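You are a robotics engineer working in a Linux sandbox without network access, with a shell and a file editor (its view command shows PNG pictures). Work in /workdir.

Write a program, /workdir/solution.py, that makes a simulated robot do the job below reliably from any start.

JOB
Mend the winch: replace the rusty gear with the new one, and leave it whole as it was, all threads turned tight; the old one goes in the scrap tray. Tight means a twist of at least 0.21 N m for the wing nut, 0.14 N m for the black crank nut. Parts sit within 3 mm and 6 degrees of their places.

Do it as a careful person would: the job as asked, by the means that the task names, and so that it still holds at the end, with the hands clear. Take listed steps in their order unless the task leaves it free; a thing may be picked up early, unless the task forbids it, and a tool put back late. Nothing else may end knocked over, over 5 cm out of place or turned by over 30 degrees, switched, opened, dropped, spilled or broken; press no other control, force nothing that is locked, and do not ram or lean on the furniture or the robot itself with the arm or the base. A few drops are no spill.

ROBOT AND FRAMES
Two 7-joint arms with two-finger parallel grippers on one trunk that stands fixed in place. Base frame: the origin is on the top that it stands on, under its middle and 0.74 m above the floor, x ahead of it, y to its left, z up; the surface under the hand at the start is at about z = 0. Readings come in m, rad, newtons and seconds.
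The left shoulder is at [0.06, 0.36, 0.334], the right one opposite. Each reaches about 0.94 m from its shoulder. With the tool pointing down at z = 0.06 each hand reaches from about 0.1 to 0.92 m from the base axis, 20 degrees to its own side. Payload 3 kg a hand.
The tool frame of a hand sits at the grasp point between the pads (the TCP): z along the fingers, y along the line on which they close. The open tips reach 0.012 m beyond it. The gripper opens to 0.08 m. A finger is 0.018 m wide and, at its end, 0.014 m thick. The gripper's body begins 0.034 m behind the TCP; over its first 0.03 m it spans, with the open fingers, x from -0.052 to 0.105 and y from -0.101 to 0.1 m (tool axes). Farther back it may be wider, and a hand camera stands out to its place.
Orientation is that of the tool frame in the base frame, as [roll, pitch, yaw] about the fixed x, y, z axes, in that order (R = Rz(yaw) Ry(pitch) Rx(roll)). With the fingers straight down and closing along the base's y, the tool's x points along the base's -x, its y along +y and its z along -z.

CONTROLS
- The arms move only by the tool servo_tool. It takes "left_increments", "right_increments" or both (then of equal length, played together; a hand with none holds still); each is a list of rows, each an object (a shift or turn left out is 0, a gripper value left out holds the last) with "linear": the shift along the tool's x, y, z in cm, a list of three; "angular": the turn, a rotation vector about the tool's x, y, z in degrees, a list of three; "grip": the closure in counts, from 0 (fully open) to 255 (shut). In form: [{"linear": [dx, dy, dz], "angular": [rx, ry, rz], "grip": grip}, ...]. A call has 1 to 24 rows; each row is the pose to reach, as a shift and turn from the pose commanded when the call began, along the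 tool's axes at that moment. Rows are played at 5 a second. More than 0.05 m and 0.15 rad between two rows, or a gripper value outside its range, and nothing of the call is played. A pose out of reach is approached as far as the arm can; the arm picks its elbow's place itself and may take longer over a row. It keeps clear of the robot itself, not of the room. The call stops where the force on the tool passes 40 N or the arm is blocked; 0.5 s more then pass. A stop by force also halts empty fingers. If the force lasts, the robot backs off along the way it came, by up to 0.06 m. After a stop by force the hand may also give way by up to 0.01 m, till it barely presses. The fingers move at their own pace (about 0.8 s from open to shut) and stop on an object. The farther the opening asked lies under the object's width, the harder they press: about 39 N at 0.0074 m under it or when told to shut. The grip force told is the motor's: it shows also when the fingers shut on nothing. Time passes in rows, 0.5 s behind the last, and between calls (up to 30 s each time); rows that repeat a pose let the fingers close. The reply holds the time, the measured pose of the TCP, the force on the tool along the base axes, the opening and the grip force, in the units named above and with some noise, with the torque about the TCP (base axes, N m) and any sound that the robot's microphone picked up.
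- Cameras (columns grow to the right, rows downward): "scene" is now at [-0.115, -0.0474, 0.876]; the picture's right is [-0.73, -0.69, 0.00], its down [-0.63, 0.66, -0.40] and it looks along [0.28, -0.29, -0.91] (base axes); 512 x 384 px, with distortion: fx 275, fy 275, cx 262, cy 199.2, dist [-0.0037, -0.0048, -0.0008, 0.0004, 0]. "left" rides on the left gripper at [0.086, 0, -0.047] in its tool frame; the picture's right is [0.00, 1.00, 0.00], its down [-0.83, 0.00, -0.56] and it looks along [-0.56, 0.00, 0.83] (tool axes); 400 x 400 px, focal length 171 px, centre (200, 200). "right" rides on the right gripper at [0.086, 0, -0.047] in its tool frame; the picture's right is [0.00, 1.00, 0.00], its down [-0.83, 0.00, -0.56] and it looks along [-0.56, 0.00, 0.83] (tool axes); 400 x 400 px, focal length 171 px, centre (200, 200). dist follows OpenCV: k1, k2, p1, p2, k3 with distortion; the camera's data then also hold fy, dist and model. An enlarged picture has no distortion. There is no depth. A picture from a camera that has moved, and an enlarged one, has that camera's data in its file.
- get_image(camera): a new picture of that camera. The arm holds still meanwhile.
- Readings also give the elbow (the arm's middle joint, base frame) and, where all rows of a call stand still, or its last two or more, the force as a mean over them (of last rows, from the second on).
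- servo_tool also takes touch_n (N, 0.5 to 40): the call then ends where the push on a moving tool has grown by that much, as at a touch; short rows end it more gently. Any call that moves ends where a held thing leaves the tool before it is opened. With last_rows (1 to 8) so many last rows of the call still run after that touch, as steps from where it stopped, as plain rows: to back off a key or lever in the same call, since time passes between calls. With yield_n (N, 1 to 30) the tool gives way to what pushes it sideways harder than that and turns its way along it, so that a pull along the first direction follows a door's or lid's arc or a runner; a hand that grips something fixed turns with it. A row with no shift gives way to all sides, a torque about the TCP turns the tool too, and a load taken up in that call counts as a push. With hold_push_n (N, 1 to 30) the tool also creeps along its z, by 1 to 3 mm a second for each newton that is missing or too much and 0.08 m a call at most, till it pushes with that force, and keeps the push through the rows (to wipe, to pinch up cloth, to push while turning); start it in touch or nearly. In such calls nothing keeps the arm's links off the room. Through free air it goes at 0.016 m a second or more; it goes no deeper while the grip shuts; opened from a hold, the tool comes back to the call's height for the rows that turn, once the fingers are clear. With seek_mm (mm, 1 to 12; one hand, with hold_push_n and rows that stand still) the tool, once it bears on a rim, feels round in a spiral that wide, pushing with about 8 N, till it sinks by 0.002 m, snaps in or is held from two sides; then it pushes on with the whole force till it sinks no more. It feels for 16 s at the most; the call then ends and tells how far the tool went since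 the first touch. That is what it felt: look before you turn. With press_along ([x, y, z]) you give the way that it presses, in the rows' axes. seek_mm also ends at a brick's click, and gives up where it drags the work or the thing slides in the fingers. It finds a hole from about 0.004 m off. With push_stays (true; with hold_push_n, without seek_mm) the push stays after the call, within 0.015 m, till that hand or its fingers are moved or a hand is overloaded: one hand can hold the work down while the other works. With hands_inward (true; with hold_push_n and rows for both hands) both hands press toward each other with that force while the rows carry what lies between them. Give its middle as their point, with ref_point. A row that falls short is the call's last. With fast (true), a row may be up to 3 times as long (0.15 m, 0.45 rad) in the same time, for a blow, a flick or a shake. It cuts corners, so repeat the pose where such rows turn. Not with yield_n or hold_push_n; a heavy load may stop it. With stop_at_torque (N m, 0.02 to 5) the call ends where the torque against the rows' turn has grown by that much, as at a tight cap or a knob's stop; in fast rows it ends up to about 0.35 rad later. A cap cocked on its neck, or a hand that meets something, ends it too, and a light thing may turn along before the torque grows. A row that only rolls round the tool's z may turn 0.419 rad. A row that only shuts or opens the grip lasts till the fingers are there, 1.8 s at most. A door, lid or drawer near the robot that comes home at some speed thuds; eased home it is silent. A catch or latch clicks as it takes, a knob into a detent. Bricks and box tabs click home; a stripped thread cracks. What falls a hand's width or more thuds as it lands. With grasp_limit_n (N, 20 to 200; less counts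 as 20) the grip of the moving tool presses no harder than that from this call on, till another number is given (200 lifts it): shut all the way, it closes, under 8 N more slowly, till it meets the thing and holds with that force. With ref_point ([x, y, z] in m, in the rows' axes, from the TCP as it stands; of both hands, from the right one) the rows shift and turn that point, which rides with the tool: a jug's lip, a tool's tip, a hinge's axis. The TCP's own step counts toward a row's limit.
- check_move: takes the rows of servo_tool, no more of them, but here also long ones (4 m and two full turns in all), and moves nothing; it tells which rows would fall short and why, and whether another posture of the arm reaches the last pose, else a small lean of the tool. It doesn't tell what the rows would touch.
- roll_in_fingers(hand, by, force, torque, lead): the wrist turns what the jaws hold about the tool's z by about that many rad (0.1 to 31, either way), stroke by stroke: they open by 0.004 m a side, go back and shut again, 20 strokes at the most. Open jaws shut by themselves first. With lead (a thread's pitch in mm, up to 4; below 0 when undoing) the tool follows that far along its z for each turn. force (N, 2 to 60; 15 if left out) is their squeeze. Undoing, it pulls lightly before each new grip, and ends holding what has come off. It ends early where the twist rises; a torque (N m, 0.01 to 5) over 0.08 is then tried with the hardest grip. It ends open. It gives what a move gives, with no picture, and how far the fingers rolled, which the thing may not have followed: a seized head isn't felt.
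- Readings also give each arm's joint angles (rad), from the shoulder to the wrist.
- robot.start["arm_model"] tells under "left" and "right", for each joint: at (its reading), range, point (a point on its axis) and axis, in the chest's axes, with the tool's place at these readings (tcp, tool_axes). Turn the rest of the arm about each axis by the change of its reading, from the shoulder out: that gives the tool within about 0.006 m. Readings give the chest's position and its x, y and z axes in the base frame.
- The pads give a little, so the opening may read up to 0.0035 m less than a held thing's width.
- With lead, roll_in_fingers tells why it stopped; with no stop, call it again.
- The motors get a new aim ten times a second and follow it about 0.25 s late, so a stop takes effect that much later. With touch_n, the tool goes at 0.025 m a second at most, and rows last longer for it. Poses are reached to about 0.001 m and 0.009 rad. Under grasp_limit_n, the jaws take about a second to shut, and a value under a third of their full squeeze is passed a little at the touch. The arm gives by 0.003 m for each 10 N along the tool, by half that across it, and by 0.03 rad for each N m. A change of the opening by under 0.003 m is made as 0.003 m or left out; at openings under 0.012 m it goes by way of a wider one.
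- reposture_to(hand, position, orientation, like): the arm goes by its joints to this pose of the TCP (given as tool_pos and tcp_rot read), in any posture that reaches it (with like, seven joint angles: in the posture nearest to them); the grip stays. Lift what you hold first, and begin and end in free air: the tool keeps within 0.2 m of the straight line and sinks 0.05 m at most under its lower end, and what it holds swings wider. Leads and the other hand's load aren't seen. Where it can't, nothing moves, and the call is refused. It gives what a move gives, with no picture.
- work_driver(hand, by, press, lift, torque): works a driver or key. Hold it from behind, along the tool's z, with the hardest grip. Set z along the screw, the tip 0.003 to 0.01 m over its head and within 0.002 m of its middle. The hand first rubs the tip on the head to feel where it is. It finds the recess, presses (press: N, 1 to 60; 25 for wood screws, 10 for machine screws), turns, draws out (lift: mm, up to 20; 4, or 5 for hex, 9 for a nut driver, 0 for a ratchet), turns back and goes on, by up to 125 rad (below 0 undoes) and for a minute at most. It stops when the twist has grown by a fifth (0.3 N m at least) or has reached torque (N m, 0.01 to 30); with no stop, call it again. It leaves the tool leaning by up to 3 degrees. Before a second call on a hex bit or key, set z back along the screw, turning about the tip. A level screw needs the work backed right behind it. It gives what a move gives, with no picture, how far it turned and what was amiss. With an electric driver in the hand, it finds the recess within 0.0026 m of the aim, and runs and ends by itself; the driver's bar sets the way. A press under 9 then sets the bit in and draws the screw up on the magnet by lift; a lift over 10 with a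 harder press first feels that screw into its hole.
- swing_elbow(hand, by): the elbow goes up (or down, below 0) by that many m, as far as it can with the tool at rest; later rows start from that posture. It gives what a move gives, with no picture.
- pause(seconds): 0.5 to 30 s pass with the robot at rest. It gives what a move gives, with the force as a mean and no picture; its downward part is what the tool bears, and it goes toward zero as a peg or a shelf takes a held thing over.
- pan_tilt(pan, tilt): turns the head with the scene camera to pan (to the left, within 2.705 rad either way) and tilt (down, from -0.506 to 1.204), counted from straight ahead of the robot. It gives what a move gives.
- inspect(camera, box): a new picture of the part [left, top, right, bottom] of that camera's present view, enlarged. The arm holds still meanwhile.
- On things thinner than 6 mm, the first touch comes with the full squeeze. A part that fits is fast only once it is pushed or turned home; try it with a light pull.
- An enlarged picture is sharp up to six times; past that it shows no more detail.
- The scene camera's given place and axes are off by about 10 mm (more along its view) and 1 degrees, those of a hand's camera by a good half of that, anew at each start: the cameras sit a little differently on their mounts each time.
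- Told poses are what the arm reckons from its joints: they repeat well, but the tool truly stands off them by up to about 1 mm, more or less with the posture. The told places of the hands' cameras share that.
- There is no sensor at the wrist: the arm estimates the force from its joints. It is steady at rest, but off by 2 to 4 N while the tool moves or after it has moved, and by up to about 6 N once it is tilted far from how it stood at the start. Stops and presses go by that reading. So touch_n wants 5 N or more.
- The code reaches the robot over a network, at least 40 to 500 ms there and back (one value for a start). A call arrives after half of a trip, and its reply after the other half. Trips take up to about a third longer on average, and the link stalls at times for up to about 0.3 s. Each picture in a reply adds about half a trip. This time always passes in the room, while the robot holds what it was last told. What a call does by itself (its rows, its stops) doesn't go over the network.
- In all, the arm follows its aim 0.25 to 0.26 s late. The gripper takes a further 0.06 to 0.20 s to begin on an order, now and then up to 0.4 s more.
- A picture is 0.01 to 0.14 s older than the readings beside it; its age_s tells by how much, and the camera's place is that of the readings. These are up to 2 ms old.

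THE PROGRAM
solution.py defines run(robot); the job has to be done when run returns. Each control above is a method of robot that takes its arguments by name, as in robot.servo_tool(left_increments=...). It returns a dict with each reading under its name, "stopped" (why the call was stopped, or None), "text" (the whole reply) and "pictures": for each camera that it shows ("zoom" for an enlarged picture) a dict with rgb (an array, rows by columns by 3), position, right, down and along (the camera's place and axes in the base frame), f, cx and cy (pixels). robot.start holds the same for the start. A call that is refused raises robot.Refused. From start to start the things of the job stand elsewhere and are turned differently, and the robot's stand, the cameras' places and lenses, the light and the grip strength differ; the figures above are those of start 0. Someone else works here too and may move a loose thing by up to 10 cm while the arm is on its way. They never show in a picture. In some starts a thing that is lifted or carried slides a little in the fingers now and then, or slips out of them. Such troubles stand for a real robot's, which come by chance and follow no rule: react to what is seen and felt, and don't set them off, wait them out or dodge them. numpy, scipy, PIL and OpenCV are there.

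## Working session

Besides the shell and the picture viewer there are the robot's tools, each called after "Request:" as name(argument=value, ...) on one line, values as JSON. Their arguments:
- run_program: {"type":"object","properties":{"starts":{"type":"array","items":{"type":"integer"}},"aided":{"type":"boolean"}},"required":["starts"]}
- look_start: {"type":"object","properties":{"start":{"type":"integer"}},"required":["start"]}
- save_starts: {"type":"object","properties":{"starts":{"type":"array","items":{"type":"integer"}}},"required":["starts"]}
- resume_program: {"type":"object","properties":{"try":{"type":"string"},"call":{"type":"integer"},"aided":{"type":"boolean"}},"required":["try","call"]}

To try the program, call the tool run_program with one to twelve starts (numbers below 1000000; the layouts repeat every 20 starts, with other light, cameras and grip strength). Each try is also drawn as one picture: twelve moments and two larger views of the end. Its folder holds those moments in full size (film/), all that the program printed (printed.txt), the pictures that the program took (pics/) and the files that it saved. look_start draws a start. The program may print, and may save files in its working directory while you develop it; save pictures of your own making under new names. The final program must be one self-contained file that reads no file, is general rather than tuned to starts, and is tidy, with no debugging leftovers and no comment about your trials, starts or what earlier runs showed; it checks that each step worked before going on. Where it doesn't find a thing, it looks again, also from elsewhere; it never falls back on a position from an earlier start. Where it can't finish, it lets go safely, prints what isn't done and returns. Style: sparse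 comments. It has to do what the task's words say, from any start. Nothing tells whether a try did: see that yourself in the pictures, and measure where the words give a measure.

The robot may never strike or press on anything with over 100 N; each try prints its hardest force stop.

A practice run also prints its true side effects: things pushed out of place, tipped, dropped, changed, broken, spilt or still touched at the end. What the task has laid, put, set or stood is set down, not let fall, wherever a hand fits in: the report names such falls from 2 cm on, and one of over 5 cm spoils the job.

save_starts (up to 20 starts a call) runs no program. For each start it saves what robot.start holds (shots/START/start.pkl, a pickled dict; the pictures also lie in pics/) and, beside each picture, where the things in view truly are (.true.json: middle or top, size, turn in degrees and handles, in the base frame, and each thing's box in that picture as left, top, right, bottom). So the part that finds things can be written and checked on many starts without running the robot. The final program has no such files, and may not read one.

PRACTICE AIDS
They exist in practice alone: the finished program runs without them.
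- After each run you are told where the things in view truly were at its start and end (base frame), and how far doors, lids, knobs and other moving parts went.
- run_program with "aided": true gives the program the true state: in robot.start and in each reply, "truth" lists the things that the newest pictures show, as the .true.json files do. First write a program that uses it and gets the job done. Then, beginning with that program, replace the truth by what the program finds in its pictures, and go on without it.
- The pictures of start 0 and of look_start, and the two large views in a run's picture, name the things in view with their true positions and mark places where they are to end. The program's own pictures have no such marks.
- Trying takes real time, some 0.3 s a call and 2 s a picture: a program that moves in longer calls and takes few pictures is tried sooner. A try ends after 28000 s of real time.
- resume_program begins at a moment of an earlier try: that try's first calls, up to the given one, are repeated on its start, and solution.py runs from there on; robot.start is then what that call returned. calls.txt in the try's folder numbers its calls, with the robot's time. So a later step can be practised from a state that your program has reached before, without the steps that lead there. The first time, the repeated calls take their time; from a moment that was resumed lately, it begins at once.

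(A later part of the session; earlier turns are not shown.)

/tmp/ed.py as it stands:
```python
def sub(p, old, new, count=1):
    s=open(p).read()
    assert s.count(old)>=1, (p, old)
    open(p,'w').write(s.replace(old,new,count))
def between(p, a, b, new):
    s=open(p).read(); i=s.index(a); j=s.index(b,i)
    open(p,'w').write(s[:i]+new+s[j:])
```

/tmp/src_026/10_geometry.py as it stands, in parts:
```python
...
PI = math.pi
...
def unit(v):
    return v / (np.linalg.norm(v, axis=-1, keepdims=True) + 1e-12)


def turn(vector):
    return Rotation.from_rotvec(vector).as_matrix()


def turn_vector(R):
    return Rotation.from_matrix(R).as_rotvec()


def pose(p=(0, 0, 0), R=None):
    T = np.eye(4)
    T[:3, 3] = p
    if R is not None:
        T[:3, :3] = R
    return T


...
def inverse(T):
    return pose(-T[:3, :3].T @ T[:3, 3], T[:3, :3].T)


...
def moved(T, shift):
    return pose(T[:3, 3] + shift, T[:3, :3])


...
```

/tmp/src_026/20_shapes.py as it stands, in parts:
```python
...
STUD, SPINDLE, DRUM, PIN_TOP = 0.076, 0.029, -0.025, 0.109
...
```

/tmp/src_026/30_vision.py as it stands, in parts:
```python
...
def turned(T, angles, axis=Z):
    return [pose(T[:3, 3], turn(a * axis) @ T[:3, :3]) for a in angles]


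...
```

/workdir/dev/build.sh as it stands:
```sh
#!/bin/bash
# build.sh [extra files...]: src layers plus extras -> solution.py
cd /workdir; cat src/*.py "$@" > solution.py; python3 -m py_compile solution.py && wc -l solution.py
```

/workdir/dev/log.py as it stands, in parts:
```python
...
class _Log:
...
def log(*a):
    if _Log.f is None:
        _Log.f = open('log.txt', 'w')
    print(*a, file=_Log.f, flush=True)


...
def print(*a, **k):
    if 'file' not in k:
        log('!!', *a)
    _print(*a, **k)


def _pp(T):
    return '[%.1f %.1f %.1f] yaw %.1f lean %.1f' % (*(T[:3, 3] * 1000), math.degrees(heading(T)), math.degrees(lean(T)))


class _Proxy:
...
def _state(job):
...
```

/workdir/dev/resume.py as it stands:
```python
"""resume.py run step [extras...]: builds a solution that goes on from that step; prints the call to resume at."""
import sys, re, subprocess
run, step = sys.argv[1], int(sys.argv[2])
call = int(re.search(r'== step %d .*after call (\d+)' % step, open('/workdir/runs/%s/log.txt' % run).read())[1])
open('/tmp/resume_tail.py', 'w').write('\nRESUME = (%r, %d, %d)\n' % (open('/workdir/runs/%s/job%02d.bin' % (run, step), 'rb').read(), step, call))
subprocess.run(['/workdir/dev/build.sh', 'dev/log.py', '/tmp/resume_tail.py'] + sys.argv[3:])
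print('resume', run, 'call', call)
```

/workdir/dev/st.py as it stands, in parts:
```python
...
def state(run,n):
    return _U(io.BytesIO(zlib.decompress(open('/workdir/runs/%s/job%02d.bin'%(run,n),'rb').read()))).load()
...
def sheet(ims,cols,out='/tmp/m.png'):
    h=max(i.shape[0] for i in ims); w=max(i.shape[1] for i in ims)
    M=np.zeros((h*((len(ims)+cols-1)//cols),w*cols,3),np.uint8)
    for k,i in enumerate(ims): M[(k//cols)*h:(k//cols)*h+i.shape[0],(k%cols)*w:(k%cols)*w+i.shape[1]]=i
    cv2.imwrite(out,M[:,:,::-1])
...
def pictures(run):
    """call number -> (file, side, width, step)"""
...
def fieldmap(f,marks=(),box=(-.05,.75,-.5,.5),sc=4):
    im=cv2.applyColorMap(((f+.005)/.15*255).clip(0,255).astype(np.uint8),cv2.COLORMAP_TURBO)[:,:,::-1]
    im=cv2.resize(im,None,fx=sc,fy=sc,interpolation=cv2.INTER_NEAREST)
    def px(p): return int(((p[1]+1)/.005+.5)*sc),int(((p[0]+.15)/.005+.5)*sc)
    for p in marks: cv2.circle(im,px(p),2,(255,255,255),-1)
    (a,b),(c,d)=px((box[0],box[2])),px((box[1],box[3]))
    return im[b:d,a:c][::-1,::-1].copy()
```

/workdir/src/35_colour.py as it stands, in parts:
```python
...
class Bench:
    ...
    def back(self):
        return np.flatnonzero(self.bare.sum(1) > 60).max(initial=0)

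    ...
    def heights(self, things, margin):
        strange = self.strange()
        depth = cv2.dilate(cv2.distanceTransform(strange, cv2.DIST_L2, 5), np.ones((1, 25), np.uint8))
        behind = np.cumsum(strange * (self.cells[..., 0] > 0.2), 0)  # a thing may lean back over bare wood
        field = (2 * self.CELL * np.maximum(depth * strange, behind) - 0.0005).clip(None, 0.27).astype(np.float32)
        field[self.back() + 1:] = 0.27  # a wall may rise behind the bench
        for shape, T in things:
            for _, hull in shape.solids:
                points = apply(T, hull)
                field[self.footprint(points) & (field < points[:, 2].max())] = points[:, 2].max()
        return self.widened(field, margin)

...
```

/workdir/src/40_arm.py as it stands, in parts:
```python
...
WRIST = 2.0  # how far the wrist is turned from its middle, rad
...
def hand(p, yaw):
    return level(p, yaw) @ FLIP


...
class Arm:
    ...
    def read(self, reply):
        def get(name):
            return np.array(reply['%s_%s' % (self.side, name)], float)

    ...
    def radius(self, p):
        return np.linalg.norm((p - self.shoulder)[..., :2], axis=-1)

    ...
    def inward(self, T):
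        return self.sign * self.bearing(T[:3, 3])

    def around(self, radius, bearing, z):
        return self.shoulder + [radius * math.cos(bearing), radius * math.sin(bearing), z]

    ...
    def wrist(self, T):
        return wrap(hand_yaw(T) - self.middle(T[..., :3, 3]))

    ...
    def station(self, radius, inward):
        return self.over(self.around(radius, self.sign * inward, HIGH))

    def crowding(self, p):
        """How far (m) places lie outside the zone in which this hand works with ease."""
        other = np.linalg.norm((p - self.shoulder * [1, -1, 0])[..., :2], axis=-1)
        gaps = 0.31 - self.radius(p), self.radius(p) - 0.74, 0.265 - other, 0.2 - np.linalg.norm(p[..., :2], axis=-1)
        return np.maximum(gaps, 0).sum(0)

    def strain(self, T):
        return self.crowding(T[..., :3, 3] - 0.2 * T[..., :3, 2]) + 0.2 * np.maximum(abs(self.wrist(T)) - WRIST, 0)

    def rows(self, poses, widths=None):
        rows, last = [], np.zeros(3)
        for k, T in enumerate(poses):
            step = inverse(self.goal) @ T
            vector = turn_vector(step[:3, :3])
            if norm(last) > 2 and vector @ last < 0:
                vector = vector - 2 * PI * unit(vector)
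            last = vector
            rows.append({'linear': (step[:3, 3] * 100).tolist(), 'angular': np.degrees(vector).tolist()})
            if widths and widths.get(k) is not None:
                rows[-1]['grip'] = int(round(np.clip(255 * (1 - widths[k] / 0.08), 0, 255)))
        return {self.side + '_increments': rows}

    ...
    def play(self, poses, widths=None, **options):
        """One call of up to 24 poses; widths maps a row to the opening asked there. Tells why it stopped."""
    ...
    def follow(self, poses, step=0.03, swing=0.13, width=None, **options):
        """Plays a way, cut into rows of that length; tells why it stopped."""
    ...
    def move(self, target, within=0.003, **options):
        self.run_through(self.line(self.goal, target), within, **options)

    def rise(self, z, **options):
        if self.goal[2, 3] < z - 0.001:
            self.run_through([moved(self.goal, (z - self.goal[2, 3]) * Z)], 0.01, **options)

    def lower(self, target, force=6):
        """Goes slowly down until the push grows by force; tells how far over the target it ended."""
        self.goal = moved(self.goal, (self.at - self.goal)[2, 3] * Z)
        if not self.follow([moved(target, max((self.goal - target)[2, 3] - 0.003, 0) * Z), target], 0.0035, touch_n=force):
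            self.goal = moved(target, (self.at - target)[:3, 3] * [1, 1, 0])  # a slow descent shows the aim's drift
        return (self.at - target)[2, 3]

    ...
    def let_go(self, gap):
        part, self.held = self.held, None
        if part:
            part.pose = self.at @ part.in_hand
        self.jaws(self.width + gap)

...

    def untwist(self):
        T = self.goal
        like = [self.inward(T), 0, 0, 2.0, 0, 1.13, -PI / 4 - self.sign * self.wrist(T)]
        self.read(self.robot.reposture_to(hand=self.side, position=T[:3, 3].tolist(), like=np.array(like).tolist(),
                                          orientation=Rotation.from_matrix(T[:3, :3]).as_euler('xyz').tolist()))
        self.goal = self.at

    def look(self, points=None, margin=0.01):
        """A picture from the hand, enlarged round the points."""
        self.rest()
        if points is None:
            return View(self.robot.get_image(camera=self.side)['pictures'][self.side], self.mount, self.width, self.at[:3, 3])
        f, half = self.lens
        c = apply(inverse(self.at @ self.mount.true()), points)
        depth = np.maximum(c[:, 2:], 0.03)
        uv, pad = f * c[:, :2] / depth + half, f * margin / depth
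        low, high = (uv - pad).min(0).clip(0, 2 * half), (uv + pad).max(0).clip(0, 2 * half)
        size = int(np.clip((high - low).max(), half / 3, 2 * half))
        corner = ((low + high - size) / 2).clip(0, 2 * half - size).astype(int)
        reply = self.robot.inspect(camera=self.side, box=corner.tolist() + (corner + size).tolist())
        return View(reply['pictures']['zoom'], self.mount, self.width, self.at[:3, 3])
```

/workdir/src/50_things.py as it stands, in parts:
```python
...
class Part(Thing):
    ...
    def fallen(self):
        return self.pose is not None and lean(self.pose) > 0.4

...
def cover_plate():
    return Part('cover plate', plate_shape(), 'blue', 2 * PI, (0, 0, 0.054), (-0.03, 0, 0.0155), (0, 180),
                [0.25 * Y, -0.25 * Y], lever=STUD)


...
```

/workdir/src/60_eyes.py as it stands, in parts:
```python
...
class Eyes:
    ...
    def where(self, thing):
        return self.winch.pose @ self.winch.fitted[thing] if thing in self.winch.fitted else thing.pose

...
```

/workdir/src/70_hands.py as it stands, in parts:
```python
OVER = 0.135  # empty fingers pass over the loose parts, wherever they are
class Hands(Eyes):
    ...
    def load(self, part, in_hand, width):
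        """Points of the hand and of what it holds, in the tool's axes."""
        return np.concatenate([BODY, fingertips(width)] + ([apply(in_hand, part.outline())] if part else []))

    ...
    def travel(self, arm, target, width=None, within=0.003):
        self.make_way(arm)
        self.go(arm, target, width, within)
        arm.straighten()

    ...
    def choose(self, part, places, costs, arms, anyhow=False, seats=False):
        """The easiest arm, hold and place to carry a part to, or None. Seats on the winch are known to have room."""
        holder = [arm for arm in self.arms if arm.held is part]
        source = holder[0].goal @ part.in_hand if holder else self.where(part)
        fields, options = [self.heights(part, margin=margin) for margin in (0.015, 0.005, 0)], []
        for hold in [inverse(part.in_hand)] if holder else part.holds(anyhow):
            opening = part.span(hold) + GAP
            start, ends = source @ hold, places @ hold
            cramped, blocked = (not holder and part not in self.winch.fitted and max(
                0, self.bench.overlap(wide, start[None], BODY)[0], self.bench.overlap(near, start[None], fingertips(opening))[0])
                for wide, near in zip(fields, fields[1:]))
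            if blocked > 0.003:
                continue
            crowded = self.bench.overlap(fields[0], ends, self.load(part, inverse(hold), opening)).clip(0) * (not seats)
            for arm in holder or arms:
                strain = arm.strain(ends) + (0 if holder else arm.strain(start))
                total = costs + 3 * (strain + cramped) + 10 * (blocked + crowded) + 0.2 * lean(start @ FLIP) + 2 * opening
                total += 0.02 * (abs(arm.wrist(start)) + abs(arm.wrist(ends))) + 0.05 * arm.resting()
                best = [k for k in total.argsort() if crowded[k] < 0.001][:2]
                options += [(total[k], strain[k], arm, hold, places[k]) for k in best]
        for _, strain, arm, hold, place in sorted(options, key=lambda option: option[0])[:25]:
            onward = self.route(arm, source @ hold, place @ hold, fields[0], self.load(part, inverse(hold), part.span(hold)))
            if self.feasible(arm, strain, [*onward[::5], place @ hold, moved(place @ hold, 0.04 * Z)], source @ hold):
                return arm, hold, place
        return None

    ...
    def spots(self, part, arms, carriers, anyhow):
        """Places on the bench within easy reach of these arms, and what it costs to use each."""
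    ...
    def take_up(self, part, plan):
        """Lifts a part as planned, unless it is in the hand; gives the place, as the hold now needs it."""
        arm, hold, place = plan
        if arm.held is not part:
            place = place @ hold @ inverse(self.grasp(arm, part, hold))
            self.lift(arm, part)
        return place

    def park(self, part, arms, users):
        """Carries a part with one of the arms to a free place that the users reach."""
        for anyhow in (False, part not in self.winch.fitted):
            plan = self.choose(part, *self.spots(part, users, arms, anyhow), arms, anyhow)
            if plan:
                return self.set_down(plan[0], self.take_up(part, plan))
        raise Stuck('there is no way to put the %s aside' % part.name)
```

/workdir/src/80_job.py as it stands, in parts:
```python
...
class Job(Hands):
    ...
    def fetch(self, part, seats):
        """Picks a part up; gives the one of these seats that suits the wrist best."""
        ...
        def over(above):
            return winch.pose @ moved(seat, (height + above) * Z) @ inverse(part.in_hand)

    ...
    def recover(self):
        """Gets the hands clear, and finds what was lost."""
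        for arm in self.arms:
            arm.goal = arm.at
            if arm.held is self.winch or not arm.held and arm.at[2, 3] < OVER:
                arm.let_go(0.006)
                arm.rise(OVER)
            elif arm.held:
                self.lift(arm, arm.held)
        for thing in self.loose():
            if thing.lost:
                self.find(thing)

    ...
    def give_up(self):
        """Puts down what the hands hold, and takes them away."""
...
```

View /workdir/runs/035_start178/film.png

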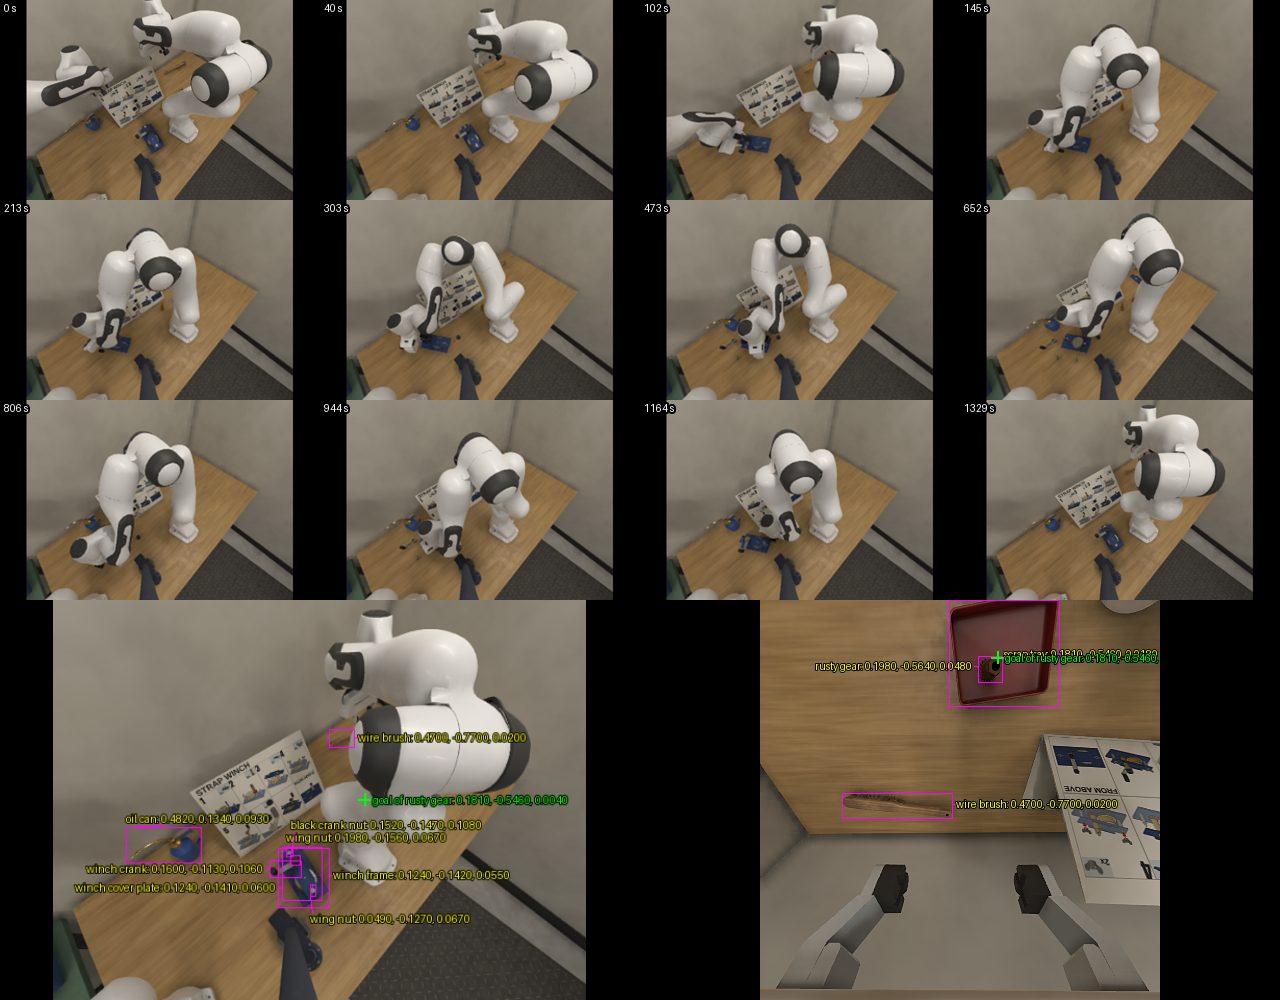

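```bash
cd /workdir; grep -h -A14 '"oil can"' shots/18/*.true.json shots/18/pics/*.true.json 2>/dev/null | tr -d ' \n' | cut -c1-400; echo; python3 - <<'E'
exec(open('dev/st.py').read())
ims=[]
j=state('035_start178',5)
f=j.heights(margin=0)
ims.append(fieldmap(f,[(.48,.13),(.39,.16),(.335,.104)],box=(0,.7,-.4,.45),sc=4))
P=pictures('035_start178')
for c in list(P)[:3]:
    im=cv2.imread(P[c][0])[:,:,::-1]; ims.append(cv2.resize((255*(im/255.)**.7).astype(np.uint8),(560,560)))
sheet(ims,2)
E
```

```text
{"time_s":0.0,"things":[{"name":"winchframe","centre":[0.121,-0.142,0.055],"size":[0.19,0.1,0.11],"yaw":-10.0,"tilt":0,"foot_top_z":[0.0,0.11]},{"name":"winchcoverplate","centre":[0.121,-0.142,0.06],"size":[0.184,0.052,0.012],"yaw":-10.0,"tilt":0,"foot_top_z":[0.054,0.066]},{"name":"winchcrank","centre":[0.156,-0.113,0.106],"size":[0.029,0.102,0.048],"yaw":-10.0,"tilt":2,"foot_top_z":[0.08,0.132]}
```

View /tmp/m.png

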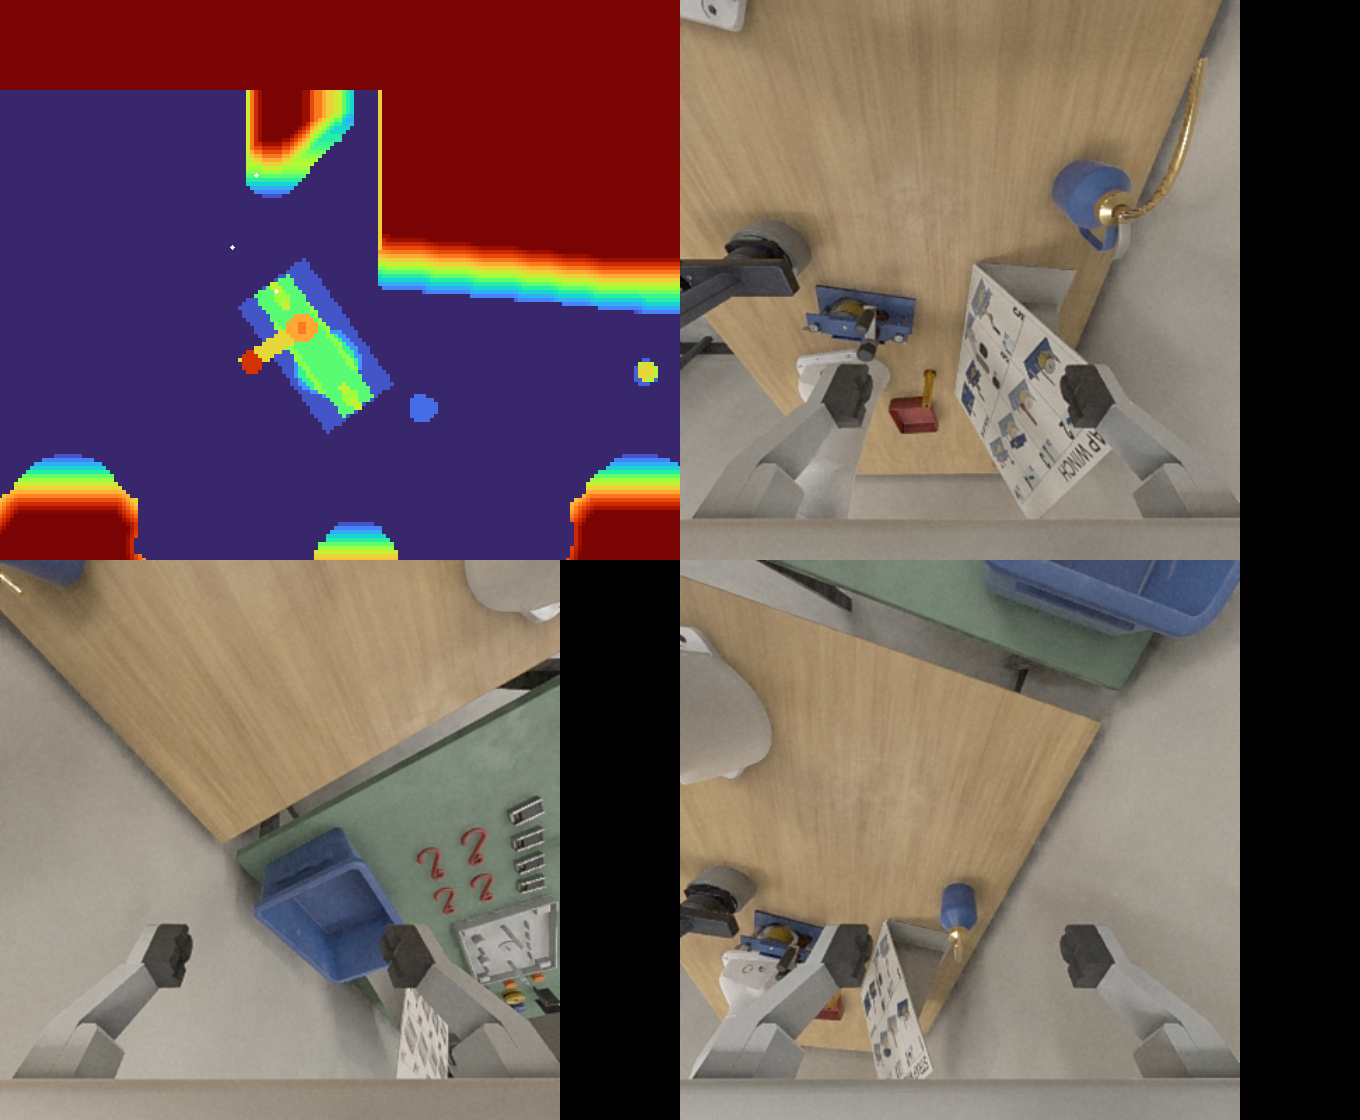

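```bash
cd /workdir; cat /tmp/ed.py; cat > dev/x_rep.py <<'E'

def run(robot):
    print(robot.start['right_joint angles'])
    def rp(pos, like, yaw=None):
        o = robot.start['right_tcp_rot']
        try:
            r = robot.reposture_to(hand='right', position=pos, orientation=list(o), like=like)
            print(like, '->', r['right_joint angles'], r['clock'], r['stopped'], [l for l in r['text'].split('\n') if not l.startswith(('left', 'right', 'chest', 'head', 'clock', 'stopped', 'truth'))])
        except robot.Refused as e:
            print('refused', e)
    p = list(robot.start['right_tool_pos'])
    print([np.round(x, 2).tolist() for x in robot.start.get('arm_model', {}).get('right', {}).get('range', [])])
    rp(p, [0.95, 0, 0, 2.0, 0, 1.13, -0.785])
    rp(p, [0.95, 0, 0, 2.0, 0, 1.13, -0.785])
    rp(p, [1.5, 0, -0.55, 2.0, 0, 1.13, -0.785])
    rp([p[0]+.03, p[1]+.04, p[2]-.05], [0.95, 0.2, 0, 2.0, 0, 1.13, -0.785])
    rp([p[0]-.03, p[1]-.04, p[2]], [0.95, -0.2, 0, 2.0, 0, 1.13, -0.785])
E
dev/build.sh dev/x_rep.py
```

```text
def sub(p, old, new, count=1):
    s=open(p).read()
    assert s.count(old)>=1, (p, old)
    open(p,'w').write(s.replace(old,new,count))
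def between(p, a, b, new):
    s=open(p).read(); i=s.index(a); j=s.index(b,i)
    open(p,'w').write(s[:i]+new+s[j:])
1807 solution.py
```

Request:
resume_program(try="035_start173", call=178, aided=true)

```text
start 173: the program ran to its end; ended at 409 s after 5 calls; force stops 0; side effects: none; picture: runs/036_start173/film.png
truly, at the start (base frame, m): winch frame middle [0.213, 0.085, 0.055], turned -80.0 degrees; new gear middle [0.339, 0.052, 0.044], turned -90.0 degrees; winch cover plate middle [0.213, 0.085, 0.06], turned -80.0 degrees; winch crank middle [0.253, 0.062, 0.106], turned -80.0 degrees; wing nut middle [0.201, 0.16, 0.067], turned -80.0 degrees; wing nut middle [0.226, 0.01, 0.067], turned -80.0 degrees; black crank nut middle [0.218, 0.056, 0.108], turned -80.0 degrees; winch scrap top [0.262, -0.136, 0.004], turned 72.0 degrees; leaflet middle [0.501, 0.188, 0.133], turned -89.0 degrees; scrap tray middle [0.262, -0.136, 0.018], turned 72.0 degrees; oil can middle [0.63, 0.58, 0.093], turned -75.0 degrees; wire brush middle [0.62, -0.32, 0.02], turned -98.0 degrees
truly, at the end (base frame, m): winch frame middle [0.212, 0.072, 0.055], turned -82.0 degrees; new gear middle [0.339, 0.052, 0.044], turned -90.0 degrees; winch cover plate middle [0.212, 0.072, 0.06], turned -82.0 degrees; winch crank middle [0.501, -0.177, 0.024], turned -119.0 degrees; wing nut middle [0.201, 0.147, 0.067], turned -81.0 degrees; wing nut middle [0.223, -0.003, 0.073], turned -159.0 degrees; black crank nut middle [0.289, 0.22, 0.008], turned -26.0 degrees; rusty gear middle [0.216, 0.043, 0.056], turned -81.0 degrees; winch scrap top [0.262, -0.136, 0.004], turned 72.0 degrees; leaflet middle [0.501, 0.188, 0.133], turned -89.0 degrees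; scrap tray middle [0.262, -0.136, 0.018], turned 72.0 degrees; oil can middle [0.63, 0.58, 0.093], turned -75.0 degrees
[-1.119, 0.002, 2.075, 2.019, -0.007, 1.131, -0.775]
[[-2.86, 2.86], [-1.73, 1.73], [-2.86, 2.86], [0.1, 3.04], [-2.86, 2.86], [-0.58, 3.12], [-3.65, 2.08]]
[0.95, 0, 0, 2.0, 0, 1.13, -0.785] -> [-1.119, 0.003, 2.073, 2.019, -0.01, 1.131, -0.777] 393.9 None []
[0.95, 0, 0, 2.0, 0, 1.13, -0.785] -> [-1.119, 0.003, 2.073, 2.019, -0.01, 1.131, -0.777] 398.1 None []
[1.5, 0, -0.55, 2.0, 0, 1.13, -0.785] -> [-1.119, 0.003, 2.073, 2.019, -0.01, 1.131, -0.777] 403.1 None []
[0.95, 0.2, 0, 2.0, 0, 1.13, -0.785] -> [0.915, 0.188, 0.038, 1.904, -0.009, 1.056, -0.78] 407.2 None []
[0.95, -0.2, 0, 2.0, 0, 1.13, -0.785] -> [0.906, -0.152, 0.051, 2.194, -0.002, 1.103, -0.782] 408.6 None []
```

```bash
cd /workdir; python3 - <<'E'
exec(open('/tmp/ed.py').read())
sub('src/35_colour.py', """        field[self.back() + 1:] = 0.27  # a wall may rise behind the bench
""", """        rear = np.maximum.accumulate(strange * (self.cells[..., 0] > self.cells[self.back(), 0, 0] - 0.15))
        field = np.maximum(field, np.where(cv2.dilate(rear, np.ones((1, 41), np.uint8)), 0.2, -1), dtype=np.float32)  # thin spouts overhang
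        field[self.back() + 1:] = 0.27  # a wall may rise behind the bench
""")
between('src/40_arm.py', "    def untwist(self):", "    def look(self", '''    def untwist(self):
        T = self.station(0.49, 0.95)
        like = [self.inward(T), -0.2, 0, 2.2, 0, 1.13, -PI / 4]
        self.read(self.robot.reposture_to(hand=self.side, position=T[:3, 3].tolist(), like=like,
                                          orientation=Rotation.from_matrix(T[:3, :3]).as_euler('xyz').tolist()))
        self.goal = self.at

''')
E
grep -h 'reposture_to hand=left' runs/03*/log.txt | sed 's/.*like=//' | cut -c1-260 | head -3
python3 - <<'E'
exec(open('/workdir/dev/st.py').read())
ims=[]
for r in ('035_start178','035_start161','035_start171','035_start177'):
    j=state(r,9)
    ims.append(fieldmap(j.heights(margin=0),[],box=(0,.78,-.9,.9),sc=2))
sheet(ims,2)
E
```

```text
[0.95, 0.0, 0.0, 2.0, 0.0, 1.13, -0.7853981633974483] orien=[-3.1415926535897927, 0.0, 1.406194490192345] t673 [380.2 -87.4 350.5] yaw -99.7 lean 0.1 f[-1.  0. -2.] tq -0.05 w 16.8 q3 2.30 q7 -0.79 q2 0.01 ey 0.29
```

View /tmp/m.png

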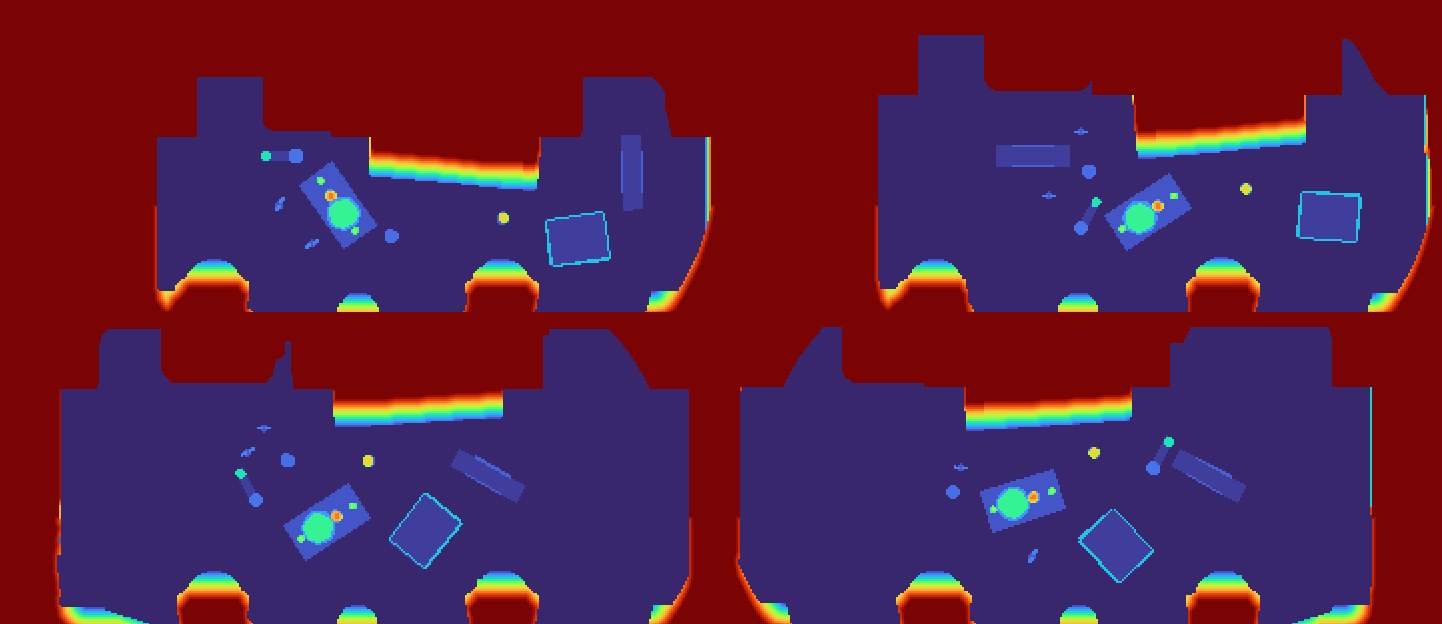

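```bash
cd /workdir; cat > dev/x_drop.py <<'E'


def drop(job, part, height, tilt, where):
    arm = job.arm
    plan = job.choose(part, *job.spots(part, [arm], [arm], False), [arm])
    job.take_up(part, plan)
    hold = inverse(part.in_hand)
    a = arm.over(np.array([*where, 0]) + (hold[2, 3] + height) * Z, np.clip(arm.wrist(arm.goal), -1, 1)) @ pose(R=turn(np.array(tilt, float)))
    job.travel(arm, moved(a, 0.03 * Y))
    part, arm.held = arm.held, None
    arm.play([moved(a, k * 0.015 * Y) for k in (2, 2, 1, 0, -1)], {1: arm.width + 0.008})
    part.pose, part.lost = arm.at @ part.in_hand, True


def mend(job, part):
    job.recover()
    log('   now', _pp(part.pose))
    job.fetch(part, turned(part.seat, np.arange(0, 6, part.period or 1)))
    job.park(part, [job.arm], [job.arm])


def run(robot):
    Job.__init__ = _resumed_init
    job = Job(_Proxy(robot))
    for k, (name, height, tilt, where) in enumerate(TESTS):
        part = eval('job.' + name)
        log('== step', k + 1, name, 'after call', _Log.calls)
        _Log.step = k + 1
        open('job%02d.bin' % _Log.step, 'wb').write(_state(job))
        if part.lost or part.fallen():
            continue
        try:
            drop(job, part, height, tilt, where)
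            for attempt in range(6):
                try:
                    mend(job, part)
                    print(k + 1, name, 'ok', _pp(part.pose))
                    break
                except (Setback, job.robot.Refused) as e:
                    print('setback', e)
        except (Stuck, Setback) as e:
            print(k + 1, name, 'FAILED', e)
            job.give_up()
            part.lost = True
        except Exception:
            print(_tb.format_exc()[-700:])
            return
E
cat > /tmp/tests.py <<'E'
TESTS = [('wings[0]', .04, (0, .7, 0), (.38, -.08)), ('knob', .05, (0, .8, 0), (.40, -.09)), ('new', .03, (0, .4, 0), (.40, -.08)), ('crank', .05, (0, .7, 0), (.40, -.08)),
         ('wings[1]', .07, (0, -.5, 0), (.38, -.08))]
E
python3 dev/resume.py 035_start171 10 /tmp/tests.py dev/x_drop.py
```

```text
2053 solution.py
resume 035_start171 call 318
```

Request:
resume_program(try="035_start171", call=318, aided=true)

```text
start 171: the program ran to its end; ended at 748 s after 17 calls; force stops 0; side effects: winch wing is still touched; picture: runs/037_start171/film.png
truly, at the start (base frame, m): winch frame middle [0.236, 0.117, 0.055], turned -56.0 degrees; new gear middle [0.408, -0.019, 0.044], turned -113.0 degrees; winch cover plate middle [0.236, 0.117, 0.06], turned -56.0 degrees; winch crank middle [0.281, 0.113, 0.106], turned -56.0 degrees; wing nut middle [0.194, 0.181, 0.067], turned -56.0 degrees; wing nut middle [0.278, 0.054, 0.067], turned -56.0 degrees; black crank nut middle [0.252, 0.093, 0.108], turned -56.0 degrees; winch scrap top [0.233, -0.161, 0.004], turned -38.0 degrees; leaflet middle [0.592, -0.148, 0.133], turned -86.0 degrees; oil can middle [0.63, 0.38, 0.093], turned -75.0 degrees; scrap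 tray middle [0.233, -0.161, 0.018], turned -38.0 degrees
truly, at the end (base frame, m): winch frame middle [0.254, 0.083, 0.055], turned -57.0 degrees; new gear middle [0.408, -0.019, 0.044], turned -113.0 degrees; winch cover plate middle [0.371, -0.319, 0.006], turned -120.0 degrees; winch crank middle [0.34, 0.277, 0.024], turned -59.0 degrees; wing nut middle [0.382, -0.059, 0.123], turned -79.0 degrees; wing nut middle [0.489, 0.241, 0.01], turned -90.0 degrees; black crank nut middle [0.409, 0.181, 0.008], turned 3.0 degrees; rusty gear middle [0.242, -0.15, 0.048], turned -68.0 degrees; winch scrap top [0.233, -0.161, 0.004], turned -38.0 degrees; scrap tray middle [0.233, -0.161, 0.018], turned -38.0 degrees; leaflet middle [0.592, -0.148, 0.133], turned -86.0 degrees; oil can middle [0.63, 0.38, 0.093], turned -75.0 degrees
 * Y) for k in (2, 2, 1, 0, -1)], {1: arm.width + 0.008})
    ~~~~~~~~^^^^^^^^^^^^^^^^^^^^^^^^^^^^^^^^^^^^^^^^^^^^^^^^^^^^^^^^^^^^^^^^^^^^^^^^^^^^^
  File "solution.py", line 691, in play
    stopped = self.read(self.robot.servo_tool(**self.rows(poses, widths), **options))['stopped']
                        ~~~~~~~~~~~~~~~~~~~~~^^^^^^^^^^^^^^^^^^^^^^^^^^^^^^^^^^^^^^^
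  File "solution.py", line 1833, in call
    r = getattr(self._r, name)(**kw)
           ~~~~~~~~~~~~^^
Refused: row 1 steps farther than a row can; nothing moved
```

```bash
cd /workdir; python3 - <<'E'
exec(open('/tmp/ed.py').read())
sub('dev/x_drop.py', "    part, arm.held = arm.held, None\n", "    a = moved(arm.goal, -0.03 * Y)\n    part, arm.held = arm.held, None\n")
E
cat > /tmp/tests.py <<'E'
TESTS = [('wings[0]', .04, (0, .7, 0), (.44, -.52)), ('new', .03, (0, .4, 0), (.44, -.52)), ('knob', .05, (0, .8, 0), (.42, .0)), ('crank', .05, (0, .7, 0), (.42, .0)),
         ('wings[1]', .07, (0, -.5, 0), (.42, .0))]
E
python3 dev/resume.py 035_start171 10 /tmp/tests.py dev/x_drop.py
```

```text
2054 solution.py
resume 035_start171 call 318
```

Request:
resume_program(try="035_start171", call=318, aided=true)

```text
start 171: the program ran to its end; ended at 862 s after 102 calls; force stops 0; side effects: none; picture: runs/038_start171/film.png
truly, at the start (base frame, m): winch frame middle [0.236, 0.117, 0.055], turned -56.0 degrees; new gear middle [0.408, -0.019, 0.044], turned -113.0 degrees; winch cover plate middle [0.236, 0.117, 0.06], turned -56.0 degrees; winch crank middle [0.281, 0.113, 0.106], turned -56.0 degrees; wing nut middle [0.194, 0.181, 0.067], turned -56.0 degrees; wing nut middle [0.278, 0.054, 0.067], turned -56.0 degrees; black crank nut middle [0.252, 0.093, 0.108], turned -56.0 degrees; winch scrap top [0.233, -0.161, 0.004], turned -38.0 degrees; leaflet middle [0.592, -0.148, 0.133], turned -86.0 degrees; oil can middle [0.63, 0.38, 0.093], turned -75.0 degrees; scrap tray middle [0.233, -0.161, 0.018], turned -38.0 degrees
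truly, at the end (base frame, m): winch frame middle [0.254, 0.083, 0.055], turned -57.0 degrees; new gear middle [0.408, -0.019, 0.044], turned -113.0 degrees; winch cover plate middle [0.371, -0.319, 0.006], turned -120.0 degrees; winch crank middle [0.34, 0.277, 0.024], turned -59.0 degrees; wing nut middle [0.404, -0.49, 0.007], turned -87.0 degrees; wing nut middle [0.489, 0.241, 0.01], turned -90.0 degrees; black crank nut middle [0.409, 0.181, 0.008], turned 3.0 degrees; rusty gear middle [0.242, -0.15, 0.048], turned -68.0 degrees; winch scrap top [0.233, -0.161, 0.004], turned -38.0 degrees; wire brush middle [0.62, -0.52, 0.02], turned -98.0 degrees; scrap tray middle [0.233, -0.161, 0.018], turned -38.0 degrees; leaflet middle [0.592, -0.148, 0.133], turned -86.0 degrees; oil can middle [0.63, 0.38, 0.093], turned -75.0 degrees
setback the right arm fell short
setback the right arm fell short
setback the right arm fell short
setback the right arm fell short
setback the right arm fell short
setback the right arm fell short
2 new FAILED the right arm fell short
3 knob FAILED the right arm fell short
4 crank FAILED the right arm fell short
5 wings[1] FAILED the right arm fell short
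```

```bash
cd /workdir; cat > /tmp/k1.py <<'E'
exec(open('/workdir/dev/st.py').read())
s=pickle.load(open('/workdir/shots/0/start.pkl','rb'))
m=s['arm_model']['right']; at=np.array(m['at']); P=np.array(m['point'])+[0,0,.334]; A=np.array(m['axis'])
T0=pose(np.array(m['tcp'])+[0,0,.334],np.array(m['tool_axes']).T)
def fk(q):
    T=np.eye(4)
    for k in range(7):
        R=turn(A[k]*(q[k]-at[k])); T=T@pose(P[k]-R@P[k],R)
    return T@T0
j=state('035_start171',10); arm=j.arms[0]
def ik(T,q):
    def f(q):
        D=fk(q); return np.r_[(D-T)[:3,3],0.3*turn_vector(D[:3,:3]@T[:3,:3].T),0.02*q[2]]
    r=least_squares(f,q); return r.x
for r in (.36,.45,.55,.65):
  for out,side in ((0,0),(.3,0),(.5,0),(.78,0),(-.5,0),(-.78,0),(0,.5),(0,.78),(.3,.6),(-.3,.6)):
    p=arm.around(r,0,.015); q=np.array([0,0,0,2.2,0,1.13,0.])
    for t in np.linspace(0,1,8):
        T=pose(p+(1-t)*.15*Z,turn(min(1,2*t)*np.array([side,-out,0]))@hand(0*Z,0)[:3,:3]); q=ik(T,q)
    z=T[:3,2]; bend=1.85*(r-.33)+3*(.015-.03)-1.6*z[0]
    print(r,out,side,'q',q.round(2),'bend %.2f'%bend,'crit %.2f'%(.6*abs(z[1])-bend))
E
python3 /tmp/k1.py
```

```text
0.36 0 0 q [-0.    0.34  0.    2.79 -0.    0.02  0.  ] bend 0.01 crit -0.01
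0.36 0.3 0 q [-0.    0.47 -0.    2.89  0.   -0.51 -0.  ] bend -0.46 crit 0.46
0.36 0.5 0 q [-0.    0.63 -0.    2.9   0.   -0.89  0.  ] bend -0.76 crit 0.76
0.36 0.78 0 q [-0.    0.91  0.    2.83  0.   -1.38 -0.  ] bend -1.11 crit 1.11
0.36 -0.5 0 q [-0.    0.42 -0.    2.46  0.    0.76  0.  ] bend 0.78 crit -0.78
0.36 -0.78 0 q [-0.    0.56  0.    2.24  0.    1.12  0.  ] bend 1.14 crit -1.14
0.36 0 0.5 q [-0.08  0.36 -0.    2.62  1.21  0.54 -1.24] bend 0.01 crit 0.28
0.36 0 0.78 q [-0.24  0.43 -0.    2.55  1.18  0.83 -1.35] bend 0.01 crit 0.41
0.36 0.3 0.6 q [-0.15  0.36  0.    2.65  1.72  0.64 -1.83] bend -0.43 crit 0.77
0.36 -0.3 0.6 q [-0.17  0.43 -0.    2.48  0.75  0.82 -0.86] bend 0.46 crit -0.12
0.45 0 0 q [-0.    0.44  0.    2.51 -0.    0.19  0.  ] bend 0.18 crit -0.18
0.45 0.3 0 q [-0.    0.5   0.    2.64  0.   -0.31 -0.  ] bend -0.30 crit 0.30
0.45 0.5 0 q [-0.    0.61  0.    2.68  0.   -0.65 -0.  ] bend -0.59 crit 0.59
0.45 0.78 0 q [-0.    0.82  0.    2.65  0.   -1.11 -0.  ] bend -0.95 crit 0.95
0.45 -0.5 0 q [-0.    0.57 -0.    2.15  0.    0.92  0.  ] bend 0.94 crit -0.94
0.45 -0.78 0 q [-0.    0.72  0.    1.9   0.    1.3   0.  ] bend 1.30 crit -1.30
0.45 0 0.5 q [-0.08  0.47 -0.    2.38  1.03  0.59 -1.04] bend 0.18 crit 0.11
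0.45 0 0.78 q [-0.21  0.54 -0.    2.3   1.1   0.88 -1.19] bend 0.18 crit 0.24
0.45 0.3 0.6 q [-0.11  0.47  0.    2.42  1.6   0.62 -1.62] bend -0.27 crit 0.60
0.45 -0.3 0.6 q [-0.16  0.57 -0.    2.2   0.68  0.93 -0.73] bend 0.62 crit -0.29
0.55 0 0 q [-0.    0.59  0.    2.17 -0.    0.37  0.  ] bend 0.36 crit -0.36
0.55 0.3 0 q [ 0.    0.61 -0.    2.34  0.   -0.1  -0.  ] bend -0.11 crit 0.11
0.55 0.5 0 q [-0.    0.67 -0.    2.39  0.   -0.42 -0.  ] bend -0.41 crit 0.41
0.55 0.78 0 q [-0.    0.82 -0.    2.39  0.   -0.85 -0.  ] bend -0.76 crit 0.76
0.55 -0.5 0 q [-0.    0.78 -0.    1.74  0.    1.13  0.  ] bend 1.13 crit -1.13
0.55 -0.78 0 q [-0.    0.97 -0.    1.4   0.    1.55  0.  ] bend 1.49 crit -1.49
0.55 0 0.5 q [-0.09  0.63  0.    2.07  0.86  0.68 -0.83] bend 0.36 crit -0.07
0.55 0 0.78 q [-0.18  0.7  -0.    1.98  1.02  0.95 -1.01] bend 0.36 crit 0.06
0.55 0.3 0.6 q [-0.09  0.61 -0.    2.14  1.42  0.63 -1.39] bend -0.08 crit 0.42
0.55 -0.3 0.6 q [-0.15  0.75  0.    1.84  0.62  1.07 -0.59] bend 0.81 crit -0.47
0.65 0 0 q [-0.    0.79 -0.    1.77 -0.    0.58  0.  ] bend 0.55 crit -0.55
0.65 0.3 0 q [-0.    0.76 -0.    1.98 -0.    0.11  0.  ] bend 0.07 crit -0.07
0.65 0.5 0 q [-0.    0.79 -0.    2.06  0.   -0.2  -0.  ] bend -0.22 crit 0.22
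0.65 0.78 0 q [-0.    0.9   0.    2.08  0.   -0.62 -0.  ] bend -0.58 crit 0.58
0.65 -0.5 0 q [-0.    1.08 -0.    1.15  0.    1.41  0.  ] bend 1.31 crit -1.31
0.65 -0.78 0 q [-0.    1.46  0.    0.47 -0.    1.96  0.  ] bend 1.67 crit -1.67
0.65 0 0.5 q [-0.09  0.84 -0.    1.68  0.71  0.82 -0.64] bend 0.55 crit -0.26
0.65 0 0.78 q [-0.17  0.91  0.    1.58  0.92  1.05 -0.81] bend 0.55 crit -0.13
0.65 0.3 0.6 q [-0.08  0.79  0.    1.81  1.23  0.66 -1.14] bend 0.10 crit 0.23
0.65 -0.3 0.6 q [-0.14  1.01 -0.    1.35  0.57  1.26 -0.45] bend 0.99 crit -0.66
```

```bash
cd /workdir; python3 - <<'E'
exec(open('/tmp/ed.py').read())
between('src/40_arm.py', "    def strain(self, T):", "    def rows(self", '''    def strain(self, T):
        """How hard poses are for the arm. A leaning hand bends the wrist, and rolls it if it leans aside."""
        p, way = T[..., :3, 3], T[..., :3, 2]
        out = unit((p - self.shoulder) * [1, 1, 0])
        bend = 1.85 * (self.radius(p) - 0.33) + 3 * (p[..., 2] - 0.03) - 1.6 * (way * out).sum(-1)
        aside = np.cross(out, way)[..., 2]
        wrist = abs(self.wrist(T) + 0.7 * np.arctan2(aside, np.maximum(bend, 0.2)))
        return self.crowding(p - 0.2 * way) + 0.2 * np.maximum(wrist - WRIST, 0) + 0.15 * np.maximum(0.6 * abs(aside) - bend - 0.2, 0)

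''')
sub('src/40_arm.py', "    def lower(self, target, force=6):", '''    def retreat(self, z):
        """Goes up as far toward that height as the arm can, and sets the hand upright there."""
        p = np.r_[self.goal[:2, 3], z]
        self.follow([pose(p, self.goal[:3, :3])])
        self.goal = self.at
        self.move(self.over(p, self.wrist(self.at)), 0.01)

    def lower(self, target, force=6):''')
sub('src/80_job.py', """                arm.let_go(0.006)
                arm.rise(OVER)
""", """                arm.let_go(0.006)
                arm.retreat(OVER + 0.02)
""")
sub('src/70_hands.py', "                strain = arm.strain(ends) + (0 if holder else arm.strain(start))\n",
 "                strain = (arm.strain(ends) + (0 if holder else arm.strain(start))) * (4 if part.fallen() and not anyhow else 1)\n")
sub('src/50_things.py', "[0.25 * Y, -0.25 * Y], lever=STUD)", "[0.25 * Y, -0.25 * Y, PI * X, (PI - 0.25) * Y, (0.25 - PI) * Y], lever=STUD)")
E
python3 dev/resume.py 035_start171 10 /tmp/tests.py dev/x_drop.py
```

```text
2067 solution.py
resume 035_start171 call 318
```

Request:
resume_program(try="035_start171", call=318, aided=true)

```text
start 171: the program ran to its end; ended at 1665 s after 571 calls; force stops 2, the hardest at 40 N; side effects: none; picture: runs/039_start171/film.png
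truly, at the start (base frame, m): winch frame middle [0.236, 0.117, 0.055], turned -56.0 degrees; new gear middle [0.408, -0.019, 0.044], turned -113.0 degrees; winch cover plate middle [0.236, 0.117, 0.06], turned -56.0 degrees; winch crank middle [0.281, 0.113, 0.106], turned -56.0 degrees; wing nut middle [0.194, 0.181, 0.067], turned -56.0 degrees; wing nut middle [0.278, 0.054, 0.067], turned -56.0 degrees; black crank nut middle [0.252, 0.093, 0.108], turned -56.0 degrees; winch scrap top [0.233, -0.161, 0.004], turned -38.0 degrees; leaflet middle [0.592, -0.148, 0.133], turned -86.0 degrees; oil can middle [0.63, 0.38, 0.093], turned -75.0 degrees; scrap tray middle [0.233, -0.161, 0.018], turned -38.0 degrees
truly, at the end (base frame, m): winch frame middle [0.254, 0.083, 0.055], turned -57.0 degrees; new gear middle [0.509, -0.48, 0.044], turned -120.0 degrees; winch cover plate middle [0.371, -0.319, 0.006], turned -120.0 degrees; winch crank middle [0.429, 0.049, 0.013], turned 32.0 degrees; wing nut middle [0.427, -0.582, 0.007], turned 140.0 degrees; wing nut middle [0.421, 0.052, 0.01], turned -115.0 degrees; black crank nut middle [0.41, 0.16, 0.008], turned 42.0 degrees; rusty gear middle [0.242, -0.15, 0.048], turned -68.0 degrees; winch scrap top [0.233, -0.161, 0.004], turned -38.0 degrees; leaflet middle [0.594, -0.149, 0.133], turned -87.0 degrees; scrap tray middle [0.233, -0.161, 0.018], turned -38.0 degrees; oil can middle [0.63, 0.38, 0.093], turned -75.0 degrees
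1 wings[0] ok [430.0 -499.8 0.0] yaw 29.5 lean 0.0
setback the fingers came down on something beside the new gear
setback the new gear is not where it was
2 new ok [509.0 -479.9 -0.0] yaw -179.9 lean 0.0
3 knob ok [410.6 160.1 0.0] yaw -0.0 lean 0.0
setback the fingers came down on something beside the crank
setback the fingers came down on something beside the crank
setback the fingers came down on something beside the crank
setback the right arm met something on its way
setback the fingers came down on something beside the crank
setback the right arm met something on its way
5 wings[1] FAILED there is no way to put the wing nut aside
```

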